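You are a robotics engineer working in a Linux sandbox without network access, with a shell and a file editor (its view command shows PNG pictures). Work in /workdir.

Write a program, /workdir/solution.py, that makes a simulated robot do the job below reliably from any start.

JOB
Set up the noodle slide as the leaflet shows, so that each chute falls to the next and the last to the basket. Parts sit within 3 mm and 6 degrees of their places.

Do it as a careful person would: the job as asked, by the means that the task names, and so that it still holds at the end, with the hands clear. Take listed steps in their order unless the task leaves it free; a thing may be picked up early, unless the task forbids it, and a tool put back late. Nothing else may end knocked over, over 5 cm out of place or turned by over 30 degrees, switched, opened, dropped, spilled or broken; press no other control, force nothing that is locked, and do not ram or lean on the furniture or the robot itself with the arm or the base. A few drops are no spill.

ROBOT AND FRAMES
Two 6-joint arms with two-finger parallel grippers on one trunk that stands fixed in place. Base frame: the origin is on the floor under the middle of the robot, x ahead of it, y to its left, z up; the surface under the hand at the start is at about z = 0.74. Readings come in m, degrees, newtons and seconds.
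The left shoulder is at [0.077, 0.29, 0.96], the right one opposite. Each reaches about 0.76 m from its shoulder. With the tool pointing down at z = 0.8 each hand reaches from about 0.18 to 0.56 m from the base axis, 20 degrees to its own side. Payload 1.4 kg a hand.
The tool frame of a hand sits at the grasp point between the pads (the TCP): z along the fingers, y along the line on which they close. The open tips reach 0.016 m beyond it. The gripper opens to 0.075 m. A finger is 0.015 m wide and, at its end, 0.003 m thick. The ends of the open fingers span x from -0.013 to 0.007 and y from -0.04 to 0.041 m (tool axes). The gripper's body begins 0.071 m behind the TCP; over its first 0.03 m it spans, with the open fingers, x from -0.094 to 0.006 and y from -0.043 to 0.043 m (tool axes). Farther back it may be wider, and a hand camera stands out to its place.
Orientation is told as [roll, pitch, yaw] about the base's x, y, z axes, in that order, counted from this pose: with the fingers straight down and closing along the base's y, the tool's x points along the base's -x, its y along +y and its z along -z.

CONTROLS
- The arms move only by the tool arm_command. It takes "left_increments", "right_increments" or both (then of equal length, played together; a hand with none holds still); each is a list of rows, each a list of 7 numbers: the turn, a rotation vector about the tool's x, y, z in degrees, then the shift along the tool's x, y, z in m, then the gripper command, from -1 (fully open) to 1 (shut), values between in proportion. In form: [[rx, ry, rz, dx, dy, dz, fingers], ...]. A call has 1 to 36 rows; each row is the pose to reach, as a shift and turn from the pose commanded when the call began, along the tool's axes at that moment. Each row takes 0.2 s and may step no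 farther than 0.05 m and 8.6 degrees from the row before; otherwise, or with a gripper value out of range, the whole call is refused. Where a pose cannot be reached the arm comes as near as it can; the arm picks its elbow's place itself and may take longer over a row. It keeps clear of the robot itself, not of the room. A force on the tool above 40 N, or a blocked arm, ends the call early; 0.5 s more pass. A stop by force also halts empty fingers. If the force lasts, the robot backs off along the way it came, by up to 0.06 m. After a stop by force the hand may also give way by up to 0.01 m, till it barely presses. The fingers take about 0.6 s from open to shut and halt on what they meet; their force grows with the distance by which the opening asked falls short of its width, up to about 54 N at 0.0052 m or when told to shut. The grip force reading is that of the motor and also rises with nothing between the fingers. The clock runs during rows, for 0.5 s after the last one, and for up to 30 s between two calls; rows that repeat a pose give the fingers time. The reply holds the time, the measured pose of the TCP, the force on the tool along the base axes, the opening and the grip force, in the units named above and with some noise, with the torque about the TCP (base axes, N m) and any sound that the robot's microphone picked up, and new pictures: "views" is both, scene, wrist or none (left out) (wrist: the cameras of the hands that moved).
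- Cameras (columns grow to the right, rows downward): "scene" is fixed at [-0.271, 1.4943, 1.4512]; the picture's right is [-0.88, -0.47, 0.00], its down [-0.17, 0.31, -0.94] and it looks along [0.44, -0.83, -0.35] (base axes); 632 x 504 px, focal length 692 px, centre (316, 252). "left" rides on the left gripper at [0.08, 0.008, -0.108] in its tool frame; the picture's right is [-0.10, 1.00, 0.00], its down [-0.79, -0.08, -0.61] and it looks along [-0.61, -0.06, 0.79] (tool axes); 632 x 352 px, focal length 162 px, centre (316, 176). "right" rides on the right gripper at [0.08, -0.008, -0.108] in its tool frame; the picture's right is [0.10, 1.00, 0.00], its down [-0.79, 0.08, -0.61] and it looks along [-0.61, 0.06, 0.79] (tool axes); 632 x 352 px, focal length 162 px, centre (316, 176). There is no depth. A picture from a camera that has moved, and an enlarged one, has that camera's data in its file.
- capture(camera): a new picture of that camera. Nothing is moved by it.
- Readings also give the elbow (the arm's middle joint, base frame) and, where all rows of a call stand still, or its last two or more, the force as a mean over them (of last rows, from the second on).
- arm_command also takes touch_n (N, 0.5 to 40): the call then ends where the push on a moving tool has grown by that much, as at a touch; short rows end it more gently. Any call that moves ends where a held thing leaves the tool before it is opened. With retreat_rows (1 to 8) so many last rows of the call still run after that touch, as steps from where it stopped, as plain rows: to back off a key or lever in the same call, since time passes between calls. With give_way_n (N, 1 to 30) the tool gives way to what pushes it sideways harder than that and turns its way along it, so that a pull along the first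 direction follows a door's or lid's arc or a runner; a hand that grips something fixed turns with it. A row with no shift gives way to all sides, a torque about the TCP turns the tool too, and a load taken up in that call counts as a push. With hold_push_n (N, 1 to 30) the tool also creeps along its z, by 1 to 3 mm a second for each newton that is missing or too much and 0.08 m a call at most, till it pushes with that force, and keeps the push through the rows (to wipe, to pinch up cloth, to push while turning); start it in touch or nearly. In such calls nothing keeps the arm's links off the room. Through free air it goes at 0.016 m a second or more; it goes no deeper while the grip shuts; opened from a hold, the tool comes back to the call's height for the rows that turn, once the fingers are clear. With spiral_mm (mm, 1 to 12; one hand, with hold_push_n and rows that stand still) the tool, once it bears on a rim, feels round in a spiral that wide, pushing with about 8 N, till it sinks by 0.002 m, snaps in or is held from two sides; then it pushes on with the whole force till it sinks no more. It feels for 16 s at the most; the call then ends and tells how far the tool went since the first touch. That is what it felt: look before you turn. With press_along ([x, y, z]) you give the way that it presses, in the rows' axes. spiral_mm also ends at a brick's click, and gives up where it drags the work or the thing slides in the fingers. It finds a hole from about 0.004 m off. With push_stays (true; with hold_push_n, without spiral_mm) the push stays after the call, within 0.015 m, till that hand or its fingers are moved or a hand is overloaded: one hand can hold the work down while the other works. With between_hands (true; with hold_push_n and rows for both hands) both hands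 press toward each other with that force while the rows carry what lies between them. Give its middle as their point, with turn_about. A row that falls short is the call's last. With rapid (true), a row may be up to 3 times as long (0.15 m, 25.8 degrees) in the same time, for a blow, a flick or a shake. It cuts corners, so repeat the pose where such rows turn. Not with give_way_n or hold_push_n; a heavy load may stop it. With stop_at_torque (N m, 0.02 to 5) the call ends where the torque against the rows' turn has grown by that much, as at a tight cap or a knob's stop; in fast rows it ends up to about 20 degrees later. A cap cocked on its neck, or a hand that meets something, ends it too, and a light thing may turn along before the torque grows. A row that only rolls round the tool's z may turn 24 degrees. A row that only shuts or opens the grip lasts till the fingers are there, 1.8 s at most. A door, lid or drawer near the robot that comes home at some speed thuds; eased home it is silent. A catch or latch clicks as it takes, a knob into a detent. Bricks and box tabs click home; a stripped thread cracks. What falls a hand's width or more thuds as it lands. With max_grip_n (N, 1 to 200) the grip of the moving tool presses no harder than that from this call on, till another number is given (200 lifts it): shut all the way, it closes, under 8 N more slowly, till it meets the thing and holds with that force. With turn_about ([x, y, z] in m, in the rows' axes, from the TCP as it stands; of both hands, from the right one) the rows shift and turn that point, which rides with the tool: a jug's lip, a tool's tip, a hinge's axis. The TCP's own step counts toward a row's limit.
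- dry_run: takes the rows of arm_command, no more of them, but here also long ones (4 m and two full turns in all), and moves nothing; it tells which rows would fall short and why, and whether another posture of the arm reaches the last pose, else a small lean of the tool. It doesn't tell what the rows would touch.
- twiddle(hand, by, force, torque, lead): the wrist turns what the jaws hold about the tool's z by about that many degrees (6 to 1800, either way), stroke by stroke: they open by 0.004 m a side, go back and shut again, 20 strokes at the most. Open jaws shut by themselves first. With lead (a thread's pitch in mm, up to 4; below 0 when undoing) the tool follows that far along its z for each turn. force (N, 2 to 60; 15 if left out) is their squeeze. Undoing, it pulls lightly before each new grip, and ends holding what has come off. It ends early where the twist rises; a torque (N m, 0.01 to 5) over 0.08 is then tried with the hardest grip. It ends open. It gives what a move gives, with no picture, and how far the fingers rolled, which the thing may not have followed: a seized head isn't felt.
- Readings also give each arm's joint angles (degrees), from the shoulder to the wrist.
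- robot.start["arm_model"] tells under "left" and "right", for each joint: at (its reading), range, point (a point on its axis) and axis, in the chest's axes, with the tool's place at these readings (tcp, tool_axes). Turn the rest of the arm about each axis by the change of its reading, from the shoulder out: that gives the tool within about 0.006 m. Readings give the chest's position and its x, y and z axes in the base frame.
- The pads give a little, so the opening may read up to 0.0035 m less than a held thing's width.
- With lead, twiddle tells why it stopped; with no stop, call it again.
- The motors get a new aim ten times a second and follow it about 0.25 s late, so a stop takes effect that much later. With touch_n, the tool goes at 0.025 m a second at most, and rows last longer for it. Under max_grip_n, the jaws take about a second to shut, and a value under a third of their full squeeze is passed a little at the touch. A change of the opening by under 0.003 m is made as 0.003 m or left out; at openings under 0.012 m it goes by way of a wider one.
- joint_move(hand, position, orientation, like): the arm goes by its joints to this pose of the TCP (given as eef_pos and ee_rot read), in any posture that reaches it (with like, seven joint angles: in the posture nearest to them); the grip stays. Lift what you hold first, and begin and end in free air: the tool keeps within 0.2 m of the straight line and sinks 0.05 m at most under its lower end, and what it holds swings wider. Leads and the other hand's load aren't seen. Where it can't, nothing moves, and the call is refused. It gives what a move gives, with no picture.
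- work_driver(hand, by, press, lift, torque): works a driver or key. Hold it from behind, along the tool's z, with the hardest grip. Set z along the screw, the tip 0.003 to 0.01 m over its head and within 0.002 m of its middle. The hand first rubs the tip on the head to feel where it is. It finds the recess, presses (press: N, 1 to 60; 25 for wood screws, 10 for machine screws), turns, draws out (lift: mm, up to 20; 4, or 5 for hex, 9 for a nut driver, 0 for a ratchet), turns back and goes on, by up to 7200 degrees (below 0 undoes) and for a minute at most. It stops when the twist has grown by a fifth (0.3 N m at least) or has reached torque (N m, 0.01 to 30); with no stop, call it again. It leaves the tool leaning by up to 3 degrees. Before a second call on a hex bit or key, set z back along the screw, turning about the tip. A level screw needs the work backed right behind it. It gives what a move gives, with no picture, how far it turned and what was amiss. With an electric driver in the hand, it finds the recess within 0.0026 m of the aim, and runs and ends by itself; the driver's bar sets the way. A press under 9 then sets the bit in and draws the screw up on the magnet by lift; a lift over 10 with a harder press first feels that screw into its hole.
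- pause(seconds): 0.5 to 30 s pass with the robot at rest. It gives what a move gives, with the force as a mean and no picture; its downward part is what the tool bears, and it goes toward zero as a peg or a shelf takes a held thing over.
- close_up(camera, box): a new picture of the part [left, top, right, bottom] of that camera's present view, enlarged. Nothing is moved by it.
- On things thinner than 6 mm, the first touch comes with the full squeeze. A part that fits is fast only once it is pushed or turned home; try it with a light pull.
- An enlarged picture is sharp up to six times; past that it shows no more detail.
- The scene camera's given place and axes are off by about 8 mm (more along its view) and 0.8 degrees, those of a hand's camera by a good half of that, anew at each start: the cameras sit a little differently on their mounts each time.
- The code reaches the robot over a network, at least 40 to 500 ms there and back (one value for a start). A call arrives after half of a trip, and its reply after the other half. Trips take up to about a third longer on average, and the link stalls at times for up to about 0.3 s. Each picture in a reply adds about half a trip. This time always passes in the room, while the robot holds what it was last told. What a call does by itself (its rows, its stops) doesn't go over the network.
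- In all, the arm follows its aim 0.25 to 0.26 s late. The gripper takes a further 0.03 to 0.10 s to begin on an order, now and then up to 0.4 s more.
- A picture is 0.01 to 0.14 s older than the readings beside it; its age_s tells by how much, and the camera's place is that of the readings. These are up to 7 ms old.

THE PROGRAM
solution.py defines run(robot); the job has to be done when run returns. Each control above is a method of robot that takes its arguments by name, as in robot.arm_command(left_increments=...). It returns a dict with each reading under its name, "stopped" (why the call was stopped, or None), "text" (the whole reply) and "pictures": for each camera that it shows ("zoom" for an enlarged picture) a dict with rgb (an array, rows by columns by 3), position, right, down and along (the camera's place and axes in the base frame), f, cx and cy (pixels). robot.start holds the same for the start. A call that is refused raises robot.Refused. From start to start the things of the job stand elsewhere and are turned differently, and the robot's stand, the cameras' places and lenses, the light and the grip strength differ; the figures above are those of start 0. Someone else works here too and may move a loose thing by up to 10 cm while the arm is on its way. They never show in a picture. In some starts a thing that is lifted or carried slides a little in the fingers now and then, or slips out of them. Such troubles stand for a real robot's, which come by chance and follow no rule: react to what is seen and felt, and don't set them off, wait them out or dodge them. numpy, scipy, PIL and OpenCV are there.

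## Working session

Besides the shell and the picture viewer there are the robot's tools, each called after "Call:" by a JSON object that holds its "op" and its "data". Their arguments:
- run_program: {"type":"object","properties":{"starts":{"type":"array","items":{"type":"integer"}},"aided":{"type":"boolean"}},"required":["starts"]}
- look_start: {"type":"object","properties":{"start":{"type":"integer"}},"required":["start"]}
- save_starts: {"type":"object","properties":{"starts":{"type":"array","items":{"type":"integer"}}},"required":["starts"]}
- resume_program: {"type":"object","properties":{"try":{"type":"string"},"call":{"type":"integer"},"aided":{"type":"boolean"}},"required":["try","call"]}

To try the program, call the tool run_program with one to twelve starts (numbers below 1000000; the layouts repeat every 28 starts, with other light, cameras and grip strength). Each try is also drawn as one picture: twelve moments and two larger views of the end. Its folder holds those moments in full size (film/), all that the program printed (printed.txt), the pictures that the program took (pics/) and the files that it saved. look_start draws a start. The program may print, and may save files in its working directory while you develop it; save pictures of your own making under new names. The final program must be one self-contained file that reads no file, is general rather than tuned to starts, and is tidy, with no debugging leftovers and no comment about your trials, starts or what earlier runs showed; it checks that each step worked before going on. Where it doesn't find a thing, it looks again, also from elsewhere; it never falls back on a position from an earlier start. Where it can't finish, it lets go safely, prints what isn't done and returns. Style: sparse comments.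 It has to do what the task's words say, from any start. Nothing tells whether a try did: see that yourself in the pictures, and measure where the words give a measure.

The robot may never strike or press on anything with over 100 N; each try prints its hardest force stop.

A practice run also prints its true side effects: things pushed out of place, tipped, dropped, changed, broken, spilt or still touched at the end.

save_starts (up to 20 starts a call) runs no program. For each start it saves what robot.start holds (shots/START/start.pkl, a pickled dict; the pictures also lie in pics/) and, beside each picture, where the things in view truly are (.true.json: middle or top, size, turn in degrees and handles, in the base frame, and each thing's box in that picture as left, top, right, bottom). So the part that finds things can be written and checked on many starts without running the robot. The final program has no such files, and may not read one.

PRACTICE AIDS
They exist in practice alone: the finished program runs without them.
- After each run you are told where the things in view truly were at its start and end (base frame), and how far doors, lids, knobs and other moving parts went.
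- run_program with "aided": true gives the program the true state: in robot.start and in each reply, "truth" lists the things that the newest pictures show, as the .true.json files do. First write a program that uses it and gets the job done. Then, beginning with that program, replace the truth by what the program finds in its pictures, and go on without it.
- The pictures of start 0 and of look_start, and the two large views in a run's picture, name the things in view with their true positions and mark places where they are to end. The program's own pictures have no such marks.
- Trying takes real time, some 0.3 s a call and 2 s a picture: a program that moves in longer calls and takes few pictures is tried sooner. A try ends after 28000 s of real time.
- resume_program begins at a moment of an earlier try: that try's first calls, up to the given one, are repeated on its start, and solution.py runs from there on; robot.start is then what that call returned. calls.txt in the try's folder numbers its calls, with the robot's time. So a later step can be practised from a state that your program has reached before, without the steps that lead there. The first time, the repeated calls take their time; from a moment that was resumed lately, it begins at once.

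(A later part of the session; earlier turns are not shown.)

Call:
{"op": "run_program", "data": {"starts": [28,29,31,32,33,37,39,41], "aided": true}}

```text
start 28: the program crashed; ended at 366 s after 169 calls; force stops 0; side effects: none; picture: runs/031_start28/film.png
truly, at the start (base frame, m): noodle slide base middle [0.499, 0.03, 0.757], turned -91.0 degrees; post piece middle [0.439, -0.18, 0.776], turned -90.0 degrees; bamboo chute middle [0.459, 0.307, 0.77], turned -92.0 degrees; post piece middle [0.577, -0.424, 0.776], turned -47.0 degrees; post piece middle [0.439, -0.24, 0.776], turned -90.0 degrees; bamboo chute middle [0.532, 0.304, 0.77], turned -92.0 degrees; post piece middle [0.503, -0.171, 0.776], turned 114.0 degrees; post piece middle [0.439, -0.3, 0.776], turned -90.0 degrees; post piece middle [0.514, -0.267, 0.776], turned -131.0 degrees; bamboo chute middle [0.689, 0.356, 0.765], turned -10.0 degrees; dipping cup middle [0.445, -0.37, 0.77], turned -90.0 degrees; dipping cup middle [0.507, -0.432, 0.77], turned -90.0 degrees; noodle basket middle [0.555, 0.47, 0.764], turned -92.0 degrees; spring onion dish middle [0.47, 0.474, 0.757], turned -92.0 degrees; water pump middle [0.583, -0.19, 0.77], turned -90.0 degrees; riser pipe middle [0.592, -0.375, 0.848], turned -90.0 degrees
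truly, at the end (base frame, m): noodle slide base middle [0.499, 0.03, 0.757], turned -91.0 degrees; post piece middle [0.439, -0.18, 0.776], turned -90.0 degrees; bamboo chute middle [0.459, 0.307, 0.77], turned -92.0 degrees; post piece middle [0.577, -0.424, 0.776], turned -47.0 degrees; post piece middle [0.439, -0.24, 0.776], turned -90.0 degrees; bamboo chute middle [0.533, 0.312, 0.773], turned -94.0 degrees; post piece middle [0.503, -0.171, 0.776], turned 114.0 degrees; post piece middle [0.439, -0.3, 0.776], turned -90.0 degrees; post piece middle [0.514, -0.267, 0.776], turned -132.0 degrees; bamboo chute middle [0.689, 0.356, 0.765], turned -10.0 degrees; dipping cup middle [0.445, -0.37, 0.77], turned -90.0 degrees; dipping cup middle [0.507, -0.432, 0.77], turned -90.0 degrees; noodle basket middle [0.56, 0.207, 0.782], turned -163.0 degrees; spring onion dish middle [0.47, 0.474, 0.757], turned -92.0 degrees; water pump middle [0.581, -0.092, 0.771], turned -91.0 degrees; riser pipe middle [0.592, -0.375, 0.848], turned -90.0 degrees
Traceback (most recent call last):
  File "solution.py", line 2097, in run
    try: _run(robot if DEV.get('replay') else Recorder(robot))
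         ~~~~^^^^^^^^^^^^^^^^^^^^^^^^^^^^^^^^^^^^^^^^^^^^^^^^^
  File "solution.py", line 2065, in run
    Job(robot).work()
    ~~~~~~~~~~~~~~~^^
  File "solution.py", line 2042, in work
    self.advance(slot)
    ~~~~~~~~~~~~^^^^^^
  File "solution.py", line 2008, in advance
    return self.survey()
           ~~~~~~~~~~~^^
  File "solution.py", line 1688, in survey
    find(survey, self.things, kind, missing, 0.6 if self.surveys % 2 == 0 else 0.5)
    ~~~~^^^^^^^^^^^^^^^^^^^^^^^^^^^^^^^^^^^^^^^^^^^^^^^^^^^^^^^^^^^^^^^^^^^^^^^^^^^
  File "solution.py", line 1263, in find
    parts += [part for rest in rests for part in candidates(survey, things + found, kind, rest, TABLE + height, count - len(found) + 3)]
                                                 ~~~~~~~~~~^^^^^^^^^^^^^^^^^^^^^^^^^^^^^^^^^^^^^^^^^^^^^^^^^^^^^^^^^^^^^^^^^^^^^^^^^^^^
  File "solution.py", line 1237, in candidates
    for score, starts in survey.guesses(kind, rest, height):
                         ~~~~~~~~~~~~~~^^^^^^^^^^^^^^^^^^^^
  File "solution.py", line 1180, in guesses
    yaws, scores = zip(*(self.poles(kind.shape.high[0], level) if standing else self.scores(kind, rest, level)))
                   ~~~^^^^^^^^^^^^^^^^^^^^^^^^^^^^^^^^^^^^^^^^^^^^^^^^^^^^^^^^^^^^^^^^^^^^^^^^^^^^^^^^^^^^^^^^^^
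  File "solution.py", line 1152, in scores
    yaws = kind.yaws[0] + np.linspace(0, span, int(span * norm(rim[:, :2]).max() / 0.006) + 2)[:-1]
                                                          ~~~~~~~~~~~~~~~~~~~~^^
ValueError: zero-size array to reduction operation maximum which has no identity

start 29: the program ran to its end; ended at 3088 s after 1227 calls; force stops 0; side effects: none; picture: runs/031_start29/film.png
truly, at the start (base frame, m): noodle slide base middle [0.484, 0.135, 0.757], turned 169.0 degrees; post piece middle [0.439, -0.08, 0.776], turned -90.0 degrees; bamboo chute middle [0.457, 0.403, 0.77], turned -91.0 degrees; post piece middle [0.584, -0.351, 0.776], turned -109.0 degrees; post piece middle [0.439, -0.14, 0.776], turned -90.0 degrees; bamboo chute middle [0.531, 0.402, 0.77], turned -91.0 degrees; post piece middle [0.493, -0.067, 0.776], turned -65.0 degrees; post piece middle [0.439, -0.2, 0.776], turned -90.0 degrees; post piece middle [0.515, -0.238, 0.776], turned -122.0 degrees; bamboo chute middle [0.605, 0.401, 0.77], turned -91.0 degrees; dipping cup middle [0.445, -0.27, 0.77], turned -90.0 degrees; dipping cup middle [0.507, -0.332, 0.77], turned -90.0 degrees; noodle basket middle [0.548, 0.57, 0.764], turned -91.0 degrees; spring onion dish middle [0.463, 0.571, 0.757], turned -91.0 degrees; water pump middle [0.583, -0.09, 0.77], turned -90.0 degrees; riser pipe middle [0.592, -0.275, 0.848], turned -90.0 degrees
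truly, at the end (base frame, m): noodle slide base middle [0.485, 0.135, 0.757], turned 169.0 degrees; post piece middle [0.573, 0.092, 0.793], turned -11.0 degrees; bamboo chute middle [0.664, 0.308, 0.763], turned -97.0 degrees; post piece middle [0.719, -0.296, 0.754], turned -101.0 degrees; post piece middle [0.533, 0.197, 0.793], turned -12.0 degrees; bamboo chute middle [0.534, 0.197, 0.837], turned 168.0 degrees; post piece middle [0.573, 0.092, 0.843], turned -12.0 degrees; post piece middle [0.468, 0.052, 0.793], turned -101.0 degrees; post piece middle [0.468, 0.052, 0.843], turned -11.0 degrees; bamboo chute middle [0.573, 0.091, 0.887], turned 78.0 degrees; dipping cup middle [0.442, 0.136, 0.779], turned -57.0 degrees; dipping cup middle [0.374, 0.149, 0.779], turned -74.0 degrees; noodle basket middle [0.409, 0.22, 0.765], turned -11.0 degrees; spring onion dish middle [0.511, 0.121, 0.766], turned -154.0 degrees; water pump middle [0.351, 0.076, 0.771], turned -11.0 degrees; riser pipe middle [0.592, -0.275, 0.848], turned -90.0 degrees
Not in place: post, highest chute, riser, spout

start 31: the program ran to its end; ended at 3300 s after 1225 calls; force stops 0; side effects: none; picture: runs/031_start31/film.png
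truly, at the start (base frame, m): noodle slide base middle [0.515, -0.022, 0.757], turned -87.0 degrees; post piece middle [0.439, -0.23, 0.776], turned -90.0 degrees; bamboo chute middle [0.468, 0.251, 0.77], turned -89.0 degrees; post piece middle [0.494, -0.275, 0.776], turned -19.0 degrees; post piece middle [0.439, -0.29, 0.776], turned -90.0 degrees; bamboo chute middle [0.542, 0.253, 0.77], turned -89.0 degrees; post piece middle [0.523, -0.408, 0.776], turned -141.0 degrees; post piece middle [0.439, -0.35, 0.776], turned -90.0 degrees; post piece middle [0.515, -0.228, 0.776], turned 83.0 degrees; bamboo chute middle [0.616, 0.255, 0.77], turned -89.0 degrees; dipping cup middle [0.445, -0.42, 0.77], turned -90.0 degrees; dipping cup middle [0.522, -0.47, 0.77], turned -178.0 degrees; noodle basket middle [0.553, 0.421, 0.764], turned -89.0 degrees; spring onion dish middle [0.468, 0.419, 0.757], turned -89.0 degrees; water pump middle [0.583, -0.24, 0.77], turned -90.0 degrees; riser pipe middle [0.592, -0.425, 0.848], turned -90.0 degrees
truly, at the end (base frame, m): noodle slide base middle [0.516, -0.022, 0.757], turned -87.0 degrees; post piece middle [0.601, -0.017, 0.793], turned 4.0 degrees; bamboo chute middle [0.536, 0.074, 0.887], turned -177.0 degrees; post piece middle [0.535, 0.074, 0.843], turned 3.0 degrees; post piece middle [0.535, 0.074, 0.793], turned -87.0 degrees; bamboo chute middle [0.444, 0.009, 0.837], turned -86.0 degrees; post piece middle [0.521, -0.455, 0.759], turned 29.0 degrees; post piece middle [0.444, 0.009, 0.793], turned -86.0 degrees; post piece middle [0.601, -0.017, 0.843], turned -177.0 degrees; bamboo chute middle [0.616, 0.255, 0.77], turned -89.0 degrees; dipping cup middle [0.526, -0.064, 0.779], turned -69.0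 degrees; dipping cup middle [0.531, -0.133, 0.779], turned 83.0 degrees; noodle basket middle [0.453, -0.118, 0.765], turned 93.0 degrees; spring onion dish middle [0.523, 0.005, 0.766], turned -141.0 degrees; water pump middle [0.608, -0.136, 0.771], turned -86.0 degrees; riser pipe middle [0.592, -0.425, 0.848], turned -90.0 degrees
Not in place: post, highest chute, riser, spout

start 32: the program ran to its end; ended at 3333 s after 1528 calls; force stops 0; side effects: none; picture: runs/031_start32/film.png
truly, at the start (base frame, m): noodle slide base middle [0.5, 0.029, 0.757], turned -94.0 degrees; post piece middle [0.439, -0.18, 0.776], turned -90.0 degrees; bamboo chute middle [0.443, 0.306, 0.77], turned -90.0 degrees; post piece middle [0.528, -0.175, 0.776], turned -114.0 degrees; post piece middle [0.439, -0.24, 0.776], turned -90.0 degrees; bamboo chute middle [0.517, 0.306, 0.77], turned -90.0 degrees; post piece middle [0.495, -0.278, 0.776], turned 93.0 degrees; post piece middle [0.439, -0.3, 0.776], turned -90.0 degrees; post piece middle [0.648, -0.336, 0.771], turned 5.0 degrees; bamboo chute middle [0.649, 0.41, 0.765], turned -45.0 degrees; dipping cup middle [0.445, -0.37, 0.77], turned -90.0 degrees; dipping cup middle [0.533, -0.365, 0.77], turned 169.0 degrees; noodle basket middle [0.532, 0.473, 0.764], turned -90.0 degrees; spring onion dish middle [0.447, 0.473, 0.757], turned -90.0 degrees; water pump middle [0.559, -0.256, 0.77], turned 78.0 degrees; riser pipe middle [0.592, -0.375, 0.848], turned -90.0 degrees
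truly, at the end (base frame, m): noodle slide base middle [0.501, 0.029, 0.757], turned -94.0 degrees; post piece middle [0.532, 0.122, 0.793], turned -94.0 degrees; bamboo chute middle [0.434, 0.069, 0.837], turned -93.0 degrees; post piece middle [0.433, 0.068, 0.793], turned 176.0 degrees; post piece middle [0.586, 0.024, 0.793], turned -93.0 degrees; bamboo chute middle [0.586, 0.023, 0.937], turned 87.0 degrees; post piece middle [0.531, 0.122, 0.843], turned 86.0 degrees; post piece middle [0.586, 0.024, 0.893], turned -93.0 degrees; post piece middle [0.586, 0.024, 0.843], turned 87.0 degrees; bamboo chute middle [0.532, 0.122, 0.887], turned 176.0 degrees; dipping cup middle [0.503, -0.082, 0.779], turned -125.0 degrees; dipping cup middle [0.508, -0.014, 0.779], turned -155.0 degrees; noodle basket middle [0.425, -0.058, 0.765], turned 86.0 degrees; spring onion dish middle [0.511, 0.056, 0.766], turned -152.0 degrees; water pump middle [0.579, -0.097, 0.771], turned 87.0 degrees; riser pipe middle [0.579, -0.095, 0.886], turned -3.0 degrees

start 33: the program crashed; ended at 1304 s after 489 calls; force stops 0; side effects: none; picture: runs/031_start33/film.png
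truly, at the start (base frame, m): noodle slide base middle [0.494, 0.039, 0.757], turned -90.0 degrees; post piece middle [0.439, -0.18, 0.776], turned -90.0 degrees; bamboo chute middle [0.443, 0.306, 0.77], turned -90.0 degrees; post piece middle [0.529, -0.19, 0.776], turned -177.0 degrees; post piece middle [0.439, -0.24, 0.776], turned -90.0 degrees; bamboo chute middle [0.517, 0.306, 0.77], turned -90.0 degrees; post piece middle [0.493, -0.246, 0.776], turned -169.0 degrees; post piece middle [0.439, -0.3, 0.776], turned -90.0 degrees; post piece middle [0.503, -0.3, 0.776], turned -90.0 degrees; bamboo chute middle [0.596, 0.378, 0.77], turned 92.0 degrees; dipping cup middle [0.445, -0.37, 0.77], turned -90.0 degrees; dipping cup middle [0.507, -0.432, 0.77], turned -90.0 degrees; noodle basket middle [0.532, 0.473, 0.764], turned -90.0 degrees; spring onion dish middle [0.447, 0.473, 0.757], turned -90.0 degrees; water pump middle [0.594, -0.208, 0.77], turned -76.0 degrees; riser pipe middle [0.592, -0.375, 0.848], turned -90.0 degrees
truly, at the end (base frame, m): noodle slide base middle [0.494, 0.039, 0.757], turned -90.0 degrees; post piece middle [0.439, -0.18, 0.776], turned -90.0 degrees; bamboo chute middle [0.443, 0.306, 0.77], turned -90.0 degrees; post piece middle [0.529, -0.19, 0.776], turned -177.0 degrees; post piece middle [0.439, -0.24, 0.776], turned -90.0 degrees; bamboo chute middle [0.517, 0.306, 0.77], turned -90.0 degrees; post piece middle [0.493, -0.246, 0.776], turned -169.0 degrees; post piece middle [0.439, -0.3, 0.776], turned -90.0 degrees; post piece middle [0.503, -0.3, 0.776], turned -90.0 degrees; bamboo chute middle [0.596, 0.378, 0.77], turned 92.0 degrees; dipping cup middle [0.445, -0.37, 0.77], turned -90.0 degrees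; dipping cup middle [0.507, -0.432, 0.77], turned -90.0 degrees; noodle basket middle [0.532, 0.473, 0.764], turned -90.0 degrees; spring onion dish middle [0.447, 0.473, 0.757], turned -90.0 degrees; water pump middle [0.585, -0.129, 0.772], turned -90.0 degrees; riser pipe middle [0.592, -0.375, 0.848], turned -90.0 degrees
Traceback (most recent call last):
  File "solution.py", line 2097, in run
    try: _run(robot if DEV.get('replay') else Recorder(robot))
         ~~~~^^^^^^^^^^^^^^^^^^^^^^^^^^^^^^^^^^^^^^^^^^^^^^^^^
  File "solution.py", line 2065, in run
    Job(robot).work()
    ~~~~~~~~~~~~~~~^^
  File "solution.py", line 2042, in work
    self.advance(slot)
    ~~~~~~~~~~~~^^^^^^
  File "solution.py", line 2008, in advance
    return self.survey()
           ~~~~~~~~~~~^^
  File "solution.py", line 1688, in survey
    find(survey, self.things, kind, missing, 0.6 if self.surveys % 2 == 0 else 0.5)
    ~~~~^^^^^^^^^^^^^^^^^^^^^^^^^^^^^^^^^^^^^^^^^^^^^^^^^^^^^^^^^^^^^^^^^^^^^^^^^^^
  File "solution.py", line 1263, in find
    parts += [part for rest in rests for part in candidates(survey, things + found, kind, rest, TABLE + height, count - len(found) + 3)]
                                                 ~~~~~~~~~~^^^^^^^^^^^^^^^^^^^^^^^^^^^^^^^^^^^^^^^^^^^^^^^^^^^^^^^^^^^^^^^^^^^^^^^^^^^^
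  File "solution.py", line 1237, in candidates
    for score, starts in survey.guesses(kind, rest, height):
                         ~~~~~~~~~~~~~~^^^^^^^^^^^^^^^^^^^^
  File "solution.py", line 1180, in guesses
    yaws, scores = zip(*(self.poles(kind.shape.high[0], level) if standing else self.scores(kind, rest, level)))
                   ~~~^^^^^^^^^^^^^^^^^^^^^^^^^^^^^^^^^^^^^^^^^^^^^^^^^^^^^^^^^^^^^^^^^^^^^^^^^^^^^^^^^^^^^^^^^^
  File "solution.py", line 1152, in scores
    yaws = kind.yaws[0] + np.linspace(0, span, int(span * norm(rim[:, :2]).max() / 0.006) + 2)[:-1]
                                                          ~~~~~~~~~~~~~~~~~~~~^^
ValueError: zero-size array to reduction operation maximum which has no identity

start 37: the program ran to its end; ended at 2814 s after 1247 calls; force stops 0; side effects: none; picture: runs/031_start37/film.png
truly, at the start (base frame, m): noodle slide base middle [0.512, 0.074, 0.757], turned -91.0 degrees; post piece middle [0.439, -0.13, 0.776], turned -90.0 degrees; bamboo chute middle [0.443, 0.356, 0.77], turned -90.0 degrees; post piece middle [0.493, -0.115, 0.776], turned 153.0 degrees; post piece middle [0.439, -0.19, 0.776], turned -90.0 degrees; bamboo chute middle [0.517, 0.356, 0.77], turned -90.0 degrees; post piece middle [0.503, -0.19, 0.776], turned -90.0 degrees; post piece middle [0.439, -0.25, 0.776], turned -90.0 degrees; post piece middle [0.503, -0.25, 0.776], turned -90.0 degrees; bamboo chute middle [0.613, 0.375, 0.77], turned 103.0 degrees; dipping cup middle [0.445, -0.32, 0.77], turned -90.0 degrees; dipping cup middle [0.519, -0.324, 0.77], turned 71.0 degrees; noodle basket middle [0.532, 0.523, 0.764], turned -90.0 degrees; spring onion dish middle [0.447, 0.523, 0.757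], turned -90.0 degrees; water pump middle [0.583, -0.14, 0.77], turned -90.0 degrees; riser pipe middle [0.592, -0.325, 0.848], turned -90.0 degrees
truly, at the end (base frame, m): noodle slide base middle [0.513, 0.074, 0.757], turned -91.0 degrees; post piece middle [0.54, 0.168, 0.793], turned -2.0 degrees; bamboo chute middle [0.444, 0.111, 0.837], turned -91.0 degrees; post piece middle [0.598, 0.072, 0.793], turned 178.0 degrees; post piece middle [0.444, 0.111, 0.793], turned -1.0 degrees; bamboo chute middle [0.541, 0.168, 0.887], turned 178.0 degrees; post piece middle [0.541, 0.168, 0.843], turned -92.0 degrees; post piece middle [0.598, 0.072, 0.843], turned -92.0 degrees; post piece middle [0.598, 0.072, 0.893], turned -92.0 degrees; bamboo chute middle [0.598, 0.071, 0.937], turned 88.0 degrees; dipping cup middle [0.521, 0.032, 0.779], turned -75.0 degrees; dipping cup middle [0.519, -0.038, 0.779], turned 120.0 degrees; noodle basket middle [0.441, -0.014, 0.765], turned 88.0 degrees; spring onion dish middle [0.522, 0.101, 0.766], turned -13.0 degrees; water pump middle [0.595, -0.048, 0.771], turned -91.0 degrees; riser pipe middle [0.659, -0.289, 0.757], turned 95.0 degrees
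Not in place: riser, spout

start 39: the program crashed; ended at 441 s after 187 calls; force stops 0; side effects: none; picture: runs/031_start39/film.png
truly, at the start (base frame, m): noodle slide base middle [0.498, 0.027, 0.757], turned -90.0 degrees; post piece middle [0.436, -0.181, 0.776], turned -90.0 degrees; bamboo chute middle [0.443, 0.306, 0.77], turned -90.0 degrees; post piece middle [0.584, -0.301, 0.776], turned -64.0 degrees; post piece middle [0.436, -0.241, 0.776], turned -90.0 degrees; bamboo chute middle [0.517, 0.306, 0.77], turned -90.0 degrees; post piece middle [0.511, -0.264, 0.776], turned 127.0 degrees; post piece middle [0.437, -0.301, 0.776], turned -90.0 degrees; post piece middle [0.514, -0.336, 0.776], turned -56.0 degrees; bamboo chute middle [0.591, 0.306, 0.77], turned -90.0 degrees; dipping cup middle [0.443, -0.371, 0.77], turned -90.0 degrees; dipping cup middle [0.506, -0.432, 0.77], turned -90.0 degrees; noodle basket middle [0.532, 0.473, 0.764], turned -90.0 degrees; spring onion dish middle [0.447, 0.473, 0.757], turned -90.0 degrees; water pump middle [0.58, -0.19, 0.77], turned -90.0 degrees; riser pipe middle [0.59, -0.375, 0.848], turned -90.0 degrees
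truly, at the end (base frame, m): noodle slide base middle [0.498, 0.027, 0.757], turned -90.0 degrees; post piece middle [0.436, -0.181, 0.776], turned -90.0 degrees; bamboo chute middle [0.443, 0.306, 0.77], turned -90.0 degrees; post piece middle [0.584, -0.301, 0.776], turned -64.0 degrees; post piece middle [0.436, -0.241, 0.776], turned -90.0 degrees; bamboo chute middle [0.517, 0.306, 0.77], turned -90.0 degrees; post piece middle [0.511, -0.264, 0.776], turned 127.0 degrees; post piece middle [0.437, -0.301, 0.776], turned -90.0 degrees; post piece middle [0.514, -0.336, 0.776], turned -56.0 degrees; bamboo chute middle [0.59, 0.306, 0.77], turned -92.0 degrees; dipping cup middle [0.443, -0.371, 0.77], turned -90.0 degrees; dipping cup middle [0.506, -0.432, 0.77], turned -90.0 degrees; noodle basket middle [0.53, 0.318, 0.809], turned -120.0 degrees; spring onion dish middle [0.447, 0.473, 0.757], turned -90.0 degrees; water pump middle [0.583, -0.094, 0.771], turned -90.0 degrees; riser pipe middle [0.59, -0.375, 0.848], turned -90.0 degrees
Traceback (most recent call last):
  File "solution.py", line 2097, in run
    try: _run(robot if DEV.get('replay') else Recorder(robot))
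         ~~~~^^^^^^^^^^^^^^^^^^^^^^^^^^^^^^^^^^^^^^^^^^^^^^^^^
  File "solution.py", line 2065, in run
    Job(robot).work()
    ~~~~~~~~~~~~~~~^^
  File "solution.py", line 2042, in work
    self.advance(slot)
    ~~~~~~~~~~~~^^^^^^
  File "solution.py", line 2008, in advance
    return self.survey()
           ~~~~~~~~~~~^^
  File "solution.py", line 1688, in survey
    find(survey, self.things, kind, missing, 0.6 if self.surveys % 2 == 0 else 0.5)
    ~~~~^^^^^^^^^^^^^^^^^^^^^^^^^^^^^^^^^^^^^^^^^^^^^^^^^^^^^^^^^^^^^^^^^^^^^^^^^^^
  File "solution.py", line 1263, in find
    parts += [part for rest in rests for part in candidates(survey, things + found, kind, rest, TABLE + height, count - len(found) + 3)]
                                                 ~~~~~~~~~~^^^^^^^^^^^^^^^^^^^^^^^^^^^^^^^^^^^^^^^^^^^^^^^^^^^^^^^^^^^^^^^^^^^^^^^^^^^^
  File "solution.py", line 1237, in candidates
    for score, starts in survey.guesses(kind, rest, height):
                         ~~~~~~~~~~~~~~^^^^^^^^^^^^^^^^^^^^
  File "solution.py", line 1180, in guesses
    yaws, scores = zip(*(self.poles(kind.shape.high[0], level) if standing else self.scores(kind, rest, level)))
                   ~~~^^^^^^^^^^^^^^^^^^^^^^^^^^^^^^^^^^^^^^^^^^^^^^^^^^^^^^^^^^^^^^^^^^^^^^^^^^^^^^^^^^^^^^^^^^
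  File "solution.py", line 1152, in scores
    yaws = kind.yaws[0] + np.linspace(0, span, int(span * norm(rim[:, :2]).max() / 0.006) + 2)[:-1]
                                                          ~~~~~~~~~~~~~~~~~~~~^^
ValueError: zero-size array to reduction operation maximum which has no identity

start 41: the program ran to its end; ended at 2894 s after 1152 calls; force stops 0; side effects: none; picture: runs/031_start41/film.png
truly, at the start (base frame, m): noodle slide base middle [0.505, -0.014, 0.757], turned -90.0 degrees; post piece middle [0.439, -0.23, 0.776], turned -90.0 degrees; bamboo chute middle [0.443, 0.256, 0.77], turned -90.0 degrees; post piece middle [0.582, -0.487, 0.776], turned -49.0 degrees; post piece middle [0.439, -0.29, 0.776], turned -90.0 degrees; bamboo chute middle [0.517, 0.256, 0.77], turned -90.0 degrees; post piece middle [0.491, -0.36, 0.776], turned 37.0 degrees; post piece middle [0.439, -0.35, 0.776], turned -90.0 degrees; post piece middle [0.542, -0.384, 0.776], turned 142.0 degrees; bamboo chute middle [0.684, 0.348, 0.758], turned -58.0 degrees; dipping cup middle [0.445, -0.42, 0.77], turned -90.0 degrees; dipping cup middle [0.507, -0.482, 0.77], turned -90.0 degrees; noodle basket middle [0.532, 0.423, 0.764], turned -90.0 degrees; spring onion dish middle [0.447, 0.423, 0.757], turned -90.0 degrees; water pump middle [0.523, -0.232, 0.77], turned 13.0 degrees; riser pipe middle [0.592, -0.425, 0.848], turned -90.0 degrees
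truly, at the end (base frame, m): noodle slide base middle [0.505, -0.014, 0.757], turned -90.0 degrees; post piece middle [0.435, 0.021, 0.793], turned -89.0 degrees; bamboo chute middle [0.436, 0.021, 0.837], turned -89.0 degrees; post piece middle [0.591, -0.012, 0.893], turned 1.0 degrees; post piece middle [0.59, -0.013, 0.793], turned -89.0 degrees; bamboo chute middle [0.531, 0.082, 0.887], turned -179.0 degrees; post piece middle [0.53, 0.082, 0.843], turned 91.0 degrees; post piece middle [0.53, 0.082, 0.793], turned -90.0 degrees; post piece middle [0.591, -0.013, 0.843], turned -179.0 degrees; bamboo chute middle [0.59, -0.013, 0.937], turned 91.0 degrees; dipping cup middle [0.514, -0.054, 0.779], turned -100.0 degrees; dipping cup middle [0.514, -0.124, 0.779], turned -42.0 degrees; noodle basket middle [0.436, -0.105, 0.765], turned 90.0 degrees; spring onion dish middle [0.512, 0.014, 0.766], turned -140.0 degrees; water pump middle [0.591, -0.132, 0.771], turned 91.0 degrees; riser pipe middle [0.687, -0.476, 0.754], turned -123.0 degrees
Not in place: riser, spout
```

```bash
cd /workdir; ./sm 031 | cut -c1-420; for s in 28 29 31 32 33 37 39 41; do echo == $s; N=5 W=100 ./lg 031:$s 0 9999 "DROP"; done
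```

```text
== 28 ] 139 dropped;ValueError: zero-size array to reduction operation;
== 29 [1226 p511 3382s] 67 dropped;708 dropped;831 dropped;861 no post within reach;891 no post within reach;921 no post within reach;951 no post within reach;981 no post within reach;1011 no post within reach;1041 no post within reach;1071 no post within reach;1101 no post within reach;1131 no post within reach;1161 no post within reach;
== 31 [1224 p506 3399s] 199 pump does not go in;317 dropped;500 dropped;835 no post within reach;867 no post within reach;899 no post within reach;931 no post within reach;963 no post within reach;995 no post within reach;1027 no post within reach;1059 no post within reach;1091 no post within reach;1123 no post within reach;1155 no post within reach;
== 32 [1528 p524 3077s] 176 dropped;455 dropped;538 dropped;804 LAG [-21.7  -3.4  -3.8  -0.2  -4.5  -3.2];804 arm fell short;820 place of the post is not where it was;823 LAG [-5.1 17.4 -9.9 -5.5 -0.7 -0.9];823 arm fell short;
== 33 ] 69 dropped;99 no pump within reach;129 no pump within reach;159 no pump within reach;189 no pump within reach;219 no pump within reach;249 no pump within reach;279 no pump within reach;309 no pump within reach;339 no pump within reach;369 no pump within reach;399 no pump within reach;429 no pump within reach;459 no pump within reach;
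== 37 [1246 p529 2612s] 472 dropped;515 dropped;549 chute is not where it was;815 chute is not where it was;905 dropped;935 no riser within reach;965 no riser within reach;995 no riser within reach;1027 riser is not where it was;1057 no riser within reach;1087 no riser within reach;1117 no riser within reach;1147 no riser within reach;1179 riser is not where it was;
== 39 ] 69 dropped;157 dropped;ValueError: zero-size array to reduction operation;
== 41 [1151 p520 2780s] 155 dropped;718 dropped;750 riser is not where it was;782 riser is not where it was;812 no riser within reach;844 riser is not where it was;874 no riser within reach;904 no riser within reach;936 riser is not where it was;966 no riser within reach;996 no riser within reach;1026 no riser within reach;1056 no riser within reach;1086 no riser within reach;
== 28
59 WILL DROP [np.str_('basket'), np.str_('post'), np.str_('post')]
137 DROP basket (566 219 841 y7 t12)
== 29
57 WILL DROP [np.str_('pump'), np.str_('post'), np.str_('chute')]
65 DROP pump (591 -83 803 y91 t2)
706 DROP chute (550 302 906 y-8 t42)
829 DROP post (543 -354 924 y63 t5)
== 31
59 WILL DROP [np.str_('post'), np.str_('cup'), np.str_('riser')]
315 DROP cup (498 -398 887 y40 t13)
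498 DROP post (435 -215 829 y1 t1)
== 32
59 WILL DROP [np.str_('cup'), np.str_('chute'), np.str_('post')]
174 DROP cup (487 -308 866 y10 t1)
453 DROP post (586 -139 860 y-6 t0)
536 DROP chute (532 236 884 y-95 t7)
== 33
59 WILL DROP [np.str_('pump'), np.str_('chute'), np.str_('riser')]
67 DROP pump (586 -125 819 y95 t0)
== 37
59 WILL DROP [np.str_('chute'), np.str_('chute'), np.str_('riser')]
470 DROP chute (483 273 870 y-90 t2)
513 DROP chute (481 259 804 y-90 t13)
903 DROP riser (611 -144 897 y44 t5)
== 39
59 WILL DROP [np.str_('pump'), np.str_('basket'), np.str_('cup')]
67 DROP pump (585 -193 790 y90 t1)
155 DROP basket (557 313 846 y44 t9)
== 41
59 WILL DROP [np.str_('spout'), np.str_('cup'), np.str_('riser')]
153 DROP cup (489 -484 802 y6 t1)
716 DROP riser (588 -429 788 y1 t1)
```

```bash
cd /workdir; N=30 W=170 ./lg 031:32 0 9999 "TRIAL"
```

```text
1110 TRIAL -1.5 2 0 4 [-18.5 -2.7 1.] [-1. -0.1 3.5 -0.5 -1.8 0.3] [-1.8 -0.5 2.3] => [7.5 1.3 0. 2.1 5.5 -0.3] 0.88 ERR(-1 -5 0 y-1 t0/3)
1124 TRIAL -1.5 0 0 3 [-17.7 -2.3 0.2] [-0.8 0.8 0.7 -0. -1.6 0.2] [-0.7 0.9 0.2] => [2.6 1.1 0.1 0.6 3.9 -0.4] 0.82 ERR(-1 -2 0 y-1 t0/1)
1138 TRIAL 0 2 0 3 [-19.1 -0.2 -0.2] [0.3 0. 2.8 0.2 -1.2 0.3] [-0.5 2.4 -3.3] => [-0.6 1. 0.2 -0.3 3.3 0.] 0.88 ERR(-1 0 0 y-1 t0/0)
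1154 TRIAL -3 2 3 4 [-16.7 -2. 1.8] [-2.4 0.6 2.4 0. 0.9 0.4] [-2.3 0.4 2.2] => [8.1 3. -0. 0.3 5.5 -0.1] 0.88 ERR(0 -5 0 y-1 t0/3)
1170 TRIAL 0 0 0 3 [-18.6 -1.9 -1.8] [0.1 1. -0.3 -0.1 -1.1 0.4] [-0.6 0.8 0.2] => [0.3 0.7 -0.1 0.7 3.3 0.1] 0.89 ERR(-1 -1 0 y-1 t0/1)
1189 TRIAL -1.5 2 3 4 [-18.5 -1.3 2.] [-0.5 -0.3 1.7 -0.5 1.4 0.3] [-1.4 1.4 -1.] => [7.9 0.6 0.1 -0.3 5.6 0.] 0.9 ERR(-1 -5 0 y-1 t0/3)
1204 TRIAL -1.5 0 3 2 [-17. -1.6 -0.7] [-1.2 0.8 1.1 -0.1 1.3 0.5] [-1.5 0.6 1.2] => [2.3 1.3 0.7 -0. 4.2 0.1] 0.9 ERR(-1 -2 0 y-1 t0/1)
1221 TRIAL 0 0 3 5 [-17.1 -1.8 -0.8] [0.8 -1.2 1.3 -0.4 1.6 0.4] [0.6 -1.2 2.1] => [7.9 1.3 0.5 -0.4 5.9 -0.] 0.88 ERR(-1 -5 0 y-1 t0/3)
1238 TRIAL -1.5 0 0 3 [-18.2 -0.9 1.4] [-0.8 1.2 0.9 -0.6 -2.2 0.5] [-1.7 0.3 -1.3] => [7.8 0.6 -0.3 0.3 5.3 0.1] 0.83 ERR(-1 -5 0 y-1 t0/3)
1253 TRIAL -3 2 0 4 [-20.1 -0.6 -0.9] [-1.8 -0.9 3.3 -0.4 -2.2 0.3] [-1.9 -1.1 3.8] => [7.9 3.4 0.9 2.5 5.9 -0.1] 0.89 ERR(0 -5 0 y-1 t0/3)
1270 TRIAL -1.5 0 3 3 [-17.4 -1.2 -1.2] [-1.1 -0.4 0.2 -0.1 1.3 0.4] [-1.5 0.9 -2.6] => [7.8 3.4 0.5 -1.3 5.8 -0.2] 0.88 ERR(0 -5 0 y-1 t0/3)
1285 TRIAL 0 0 3 4 [-18.8 -2.9 -0.6] [1. 0.2 0.3 -0.3 1.7 0.3] [0.8 0.1 0.7] => [-0.2 0.9 0.3 0.4 3.3 -0.2] 0.87 ERR(-1 0 0 y-1 t0/1)
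1300 TRIAL -3 0 0 3 [-17.9 -1.2 0.2] [-2.5 -0.1 0.2 -0.1 -2.2 0.3] [-2.2 -0. -0.3] => [7.5 2.8 -0.1 0. 5.3 -0.] 0.87 ERR(0 -5 0 y-1 t0/3)
1316 TRIAL -3 2 3 3 [-18.8 -1.3 0.6] [-2.2 -1.8 4.1 -0.8 0.8 0.2] [-2.5 -2. 4.5] => [7.5 1.9 0. 0.5 5.4 0.] 0.88 ERR(-1 -5 0 y-1 t0/3)
1334 TRIAL -3 2 0 5 [-19.9 -1.6 -0.9] [-1.9 -0.1 2.3 -0.3 -2. 0.2] [-2.2 -0.2 2.8] => [7.5 3. 0.1 -0.2 5.6 -0.2] 0.87 ERR(0 -5 0 y-1 t0/3)
1350 TRIAL -1.5 2 3 4 [-18.9 -0.8 -0.5] [-0.8 0.4 3.2 -0.2 1.3 0.3] [-0.3 -0.1 3.4] => [-0.1 0.7 0.5 0.8 3.4 -0.2] 0.86 ERR(-1 0 0 y-1 t0/1)
1366 TRIAL -1.5 2 0 3 [-19.3 -1.8 -0.3] [-0.8 0.4 2.8 -0.2 -1.6 0.3] [-1.2 0.2 3.3] => [3.5 0.8 0. 1.1 4.4 0.] 0.89 ERR(-1 -2 0 y-1 t0/2)
1386 TRIAL -3 0 3 2 [-16.3 -2.9 3.1] [-1.4 -0.9 2.6 -2.3 -1.3 1.2] [-8.9 4. -10.] => [7.5 3.2 -0. 0.4 5.5 -0.1] 0.85 ERR(0 -5 0 y-1 t0/3)
1404 TRIAL 0 2 3 3 [-18.1 -0.7 2.9] [1.3 -0.7 2.8 -0.8 1.1 0.5] [0.2 -0.6 1.8] => [-0.2 1.2 -0.3 1. 3. -0.6] 0.75 ERR(-1 0 0 y-1 t0/1)
1421 TRIAL -3 0 0 5 [-17.8 -1.6 0.3] [-2.1 0.8 1. -0.2 -1.9 0.2] [-2.6 -0.8 0.8] => [7.3 1.9 -0.2 -0.1 5.2 0.2] 0.86 ERR(0 -4 0 y-1 t0/3)
1441 TRIAL -3 0 3 5 [-17.2 -1.4 1.4] [-0.9 0.8 0.4 -0.9 0.4 0.6] [-1.2 1.1 0.4] => [1. 0.3 -0.1 0.1 3.8 0.] 0.9 ERR(-1 -1 0 y-1 t0/1)
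1456 TRIAL 0 0 0 4 [-18.4 -1.3 -1.2] [0.7 -0.2 1.1 -0.3 -1.2 0.4] [0.3 -0.4 1.6] => [-0.5 0.7 0.2 2.4 3.4 -0.3] 0.91 ERR(-1 0 0 y-1 t0/1)
1471 TRIAL 0 2 0 4 [-18.8 -1.7 0.4] [0.3 -0.2 2.4 -0.4 -1.3 0.3] [-0.4 -0.4 2.9] => [7.3 0.6 -0. 0.1 5.5 -0.] 0.88 ERR(-1 -4 0 y-1 t0/3)
1489 TRIAL 0 2 3 5 [-20.5 -0.3 -0.7] [0.3 0. 3.4 0.2 1.7 0.5] [0.4 1. 0.7] => [-0.9 0.9 0.1 0.6 3.3 -0.4] 0.9 ERR(-1 0 0 y-1 t0/0)
1504 TRIAL -1.5 1 3 3 [-19. -1.4 -0.5] [-1. 1. 1.9 -0.1 1.2 0.5] [-0.9 1. 1.3] => [0.7 1.1 -0.2 0.7 3.3 -0.5] 0.86 ERR(-1 -1 0 y-1 t0/1)
```

```bash
cd /workdir; N=44 W=170 ./lg 031:32 790 828
```

```text
790 reach [1.1 -2. 0.7 -0.6 -0. 0.5] [0.5 -0.2 0.4 0.2 -0.2 0.]
791 width 25.8 26.0
792 gripped 0.77 [-0.2 0.2 -0.9 -0.6 0.1 0.6] [0.4 0.3 0.2 0.4 0.6 2.9]
793 put post slot 0.86
793 go left 2 0.02 (588 15 928 y28 t120)
794 lookouts 50 [0. 1.] (np.float64(1.3), np.float64(1.0), np.float64(0.4), array([-69., -390., 56.]))
794 go right 1 0.02 (613 -272 930 y45 t126)
800 in hand [0.53 0.47 0.45] 26 0.74 [0.3 0.4 -0.7 0.1 -0.3 -0.4]
800 measured 0.81/359 0.96/306 0.97/62 0.98/495 [0.1 0.2 0.1 0.3 0.2 1.6] ERR(1 -1 12 y-3 t1/179)
801 rehearse 22.0 [0.5 0.1 24.9 0. 0.1 -0.2] True [2.4 -2.1 1.7]
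802 rehearse 16.5 [5.3 2.1 24.6 0.5 -2.6 1.2] False [2.4 -3.9 7.1]
803 rehearse 16.5 [6.2 -0.5 23.5 -0.3 -2.4 0.9] False [2.6 -3.6 7.3]
804 LAG [-21.7 -3.4 -3.8 -0.2 -4.5 -3.2]
804 SETBACK the arm fell short
805 put post slot 3.69
805 go right 1 0.02 (350 -435 1173 y-25 t105)
806 go left 1 0.02 (586 15 929 y31 t120)
807 lookouts 44 [0. 1.] (np.float64(1.2), np.float64(1.0), np.float64(0.3), array([-69., -390., 56.]))
807 go right 1 0.02 (613 -273 930 y45 t126)
813 in hand [0.49 0.44 0.44] 27 0.73 [0.2 0.1 -0.2 0.1 -0. -0.2]
813 measured 0.76/367 0.92/316 0.96/74 0.98/489 [0.1 0.2 0.1 0.3 0.2 1.3] ERR(1 -1 13 y-3 t4/176)
814 rehearse 22.0 [4. -0.3 23. -0.4 -0.4 0.4] False [2.5 -3.5 10.1]
815 rehearse 16.5 [3.5 0.2 21.6 -0.2 -1.8 0.8] False [1.8 -1.5 12.3]
816 rehearse 16.5 [1.9 -0. 20.9 -0. -0.8 0.1] False [1.1 -1. 13.]
817 rehearse 16.5 [1. 0.2 20.6 0. -0.7 -0.] False [0.2 -1.1 13.8]
820 in hand [0.49 0.45 0.45] 16 0.73 [0.2 -0. -0.3 -0. 0.3 0.1]
820 measured 0.76/311 0.35/215 0.00/1 0.00/1 [0.2 0.2 0.1 0.3 0.2 1.2] ERR(-0 2 12 y-4 t2/179)
820 measured 0.72/308 0.35/214 0.00/1 0.00/1 [0.2 0.2 0.1 0.3 0.2 1.1] ERR(-1 2 12 y-4 t2/179)
820 SETBACK the place of the post is not where it was
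821 put post (294 111 754 y61 t89) 1.12
821 go right 1 0.02 (350 -435 1173 y-25 t105)
822 go left 2 0.02 (294 137 800 y68 t150)
823 LAG [-5.1 17.4 -9.9 -5.5 -0.7 -0.9]
823 SETBACK the arm fell short
823 put post (294 111 754 y61 t89) 1.12
823 go left 1 0.02 (294 137 800 y68 t150)
825 in hand [0.57 0.52 0.52] 3 0.78 [-0.1 0. 0.2 0.7 0.6 -0.2]
826 rehearse 14.5 [0.8 -0.7 14.7 0.1 -0.1 -0.2] True [0.3 1.3 1.2]
827 rehearse 9.0 [-0.8 0.5 8.2 0.1 -0. 0.1] True [0.5 -0.9 0.6]
828 creep 6.0 [-0.7 0.3 5.2 0.1 -0. 0.1] [-1. -0.4 0.]
```

```bash
cd /workdir; N=40 W=190 ./lg 031:32 480 900 "find post|inspect.*t(8|9|17)|PICK 12|aim 12|put post|close.*t(8|9|17)" | tail -22; echo; N=8 W=220 ./lg 031:33 69 135 "find pump|stock pump"; N=12 W=220 ./lg 031:37 515 560 "find chute|inspect|tight|SETB"; N=8 W=220 ./lg 031:37 805 850 "find chute|inspect|tight|SETB"; N=5 W=250 ./lg 031:31 800 870 "find (post|riser|spout)"
```

```text
618 put post slot 0.2
663 put post slot 0.06
763 aim 12 post right 15.5 (590 -176 758 y50 t63) lean 19.88 26.0 False
766 PICK 12 post right 16.93 (588 -176 758 y62 t66) lean 50.46 26.0 (290 109 754 y-90 t90)
773 put post (290 109 754 y-90 t90) 0.18
783 aim 12 post left 1.86 (290 109 754 y90 t90) lean 37.51 26.0 False
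786 inspect 0.79 141 [-0.7 -2.6 0.8 1.1 -0.3 -30.4] (293 110 754 y59 t89) ERR(-1 15 0 y-31 t89/90)
786 PICK 12 post left 2.69 (293 110 754 y62 t90) lean 29.65 26.0 False
788 close 0.81 175 [0.3 -1.1 1. -0. -0.1 -0.8] (294 111 754 y61 t89) ERR(-0 15 0 y-29 t89/90)
793 put post slot 0.86
805 put post slot 3.69
821 put post (294 111 754 y61 t89) 1.12
823 put post (294 111 754 y61 t89) 1.12
862 find post 0.91(295 160 755 y89 t90)* 0.51(296 131 743 y16 t8)
862 aim 12 post left 2.18 (295 160 755 y89 t90) lean 30.22 26.0 False
864 inspect 0.99 149 [-0.4 0.9 0.7 -0.3 0.3 24.4] (294 159 754 y113 t90) ERR(-1 1 -0 y23 t90/90)
864 PICK 12 post right 10.78 (294 159 754 y109 t90) lean 52.68 26.0 (290 -220 740 y0 t0)
867 close 0.98 173 [0.7 -1.9 0.3 0.2 -0.8 1.7] (295 159 756 y111 t91) ERR(1 1 1 y22 t91/90)
872 put post (290 -220 740 y0 t0) 0.22
882 aim 12 post left 0.33 (290 -220 740 y90 t0) lean 45.01 26.0 False
885 PICK 12 post left 0.33 (289 -228 744 y90 t0) lean 45.41 26.0 False
892 put post slot 0.06

99 stock pump 0.11 348
99 find pump 0.58(438 -543 797 y111 t151)* 0.50(369 -598 759 y-81 t91) 0.47(435 -581 767 y156 t92)
129 stock pump 0.12 374
129 find pump 0.49(369 -570 737 y90 t3) 0.47(449 -560 739 y160 t1) 0.47(456 -536 764 y-19 t90)
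515 SETBACK dropped
545 find chute 0.93(429 358 747 y-90 t1)* 0.92(600 379 745 y103 t1)* 0.80(473 275 748 y86 t9)* 0.77(471 277 749 y86 t8) 0.70(431 344 743 y-90 t1)
547 inspect 0.91 430 [0.8 -1.8 -0.5 -0.2 0. -0.2] (427 357 746 y-90 t1) ERR(-4 -1 1 y0 t1/0)
549 tight 0.1 0.12
549 inspect 0.19 425 [-4.8 2.8 3. -12.1 34.2 -174.] (598 374 748 y-75 t23) ERR(5 3 1 y-177 t23/0)
549 SETBACK the chute is not where it was
815 tight 0.23 0.2
815 inspect 0.28 344 [-7.7 -8.5 1.6 30.6 1.5 -5.] (610 373 746 y98 t31) ERR(19 -1 -2 y-5 t31/0)
815 SETBACK the chute is not where it was
845 find chute 0.93(600 379 745 y103 t0)*
847 inspect 0.95 424 [-2.1 -11.3 8. -0. -0. -0.1] (612 379 753 y103 t0) ERR(10 2 8 y0 t0/0)
865 find post 0.97(504 -420 760 y120 t90)* 0.82(628 330 758 y88 t90) 0.80(629 279 758 y-87 t90)
865 find spout 0.92(580 -320 746 y-88 t0)* 0.57(577 -320 748 y-84 t1)
865 find riser 0.90(591 -416 747 y7 t0)* 0.41(440 -524 740 y-4 t2)
```

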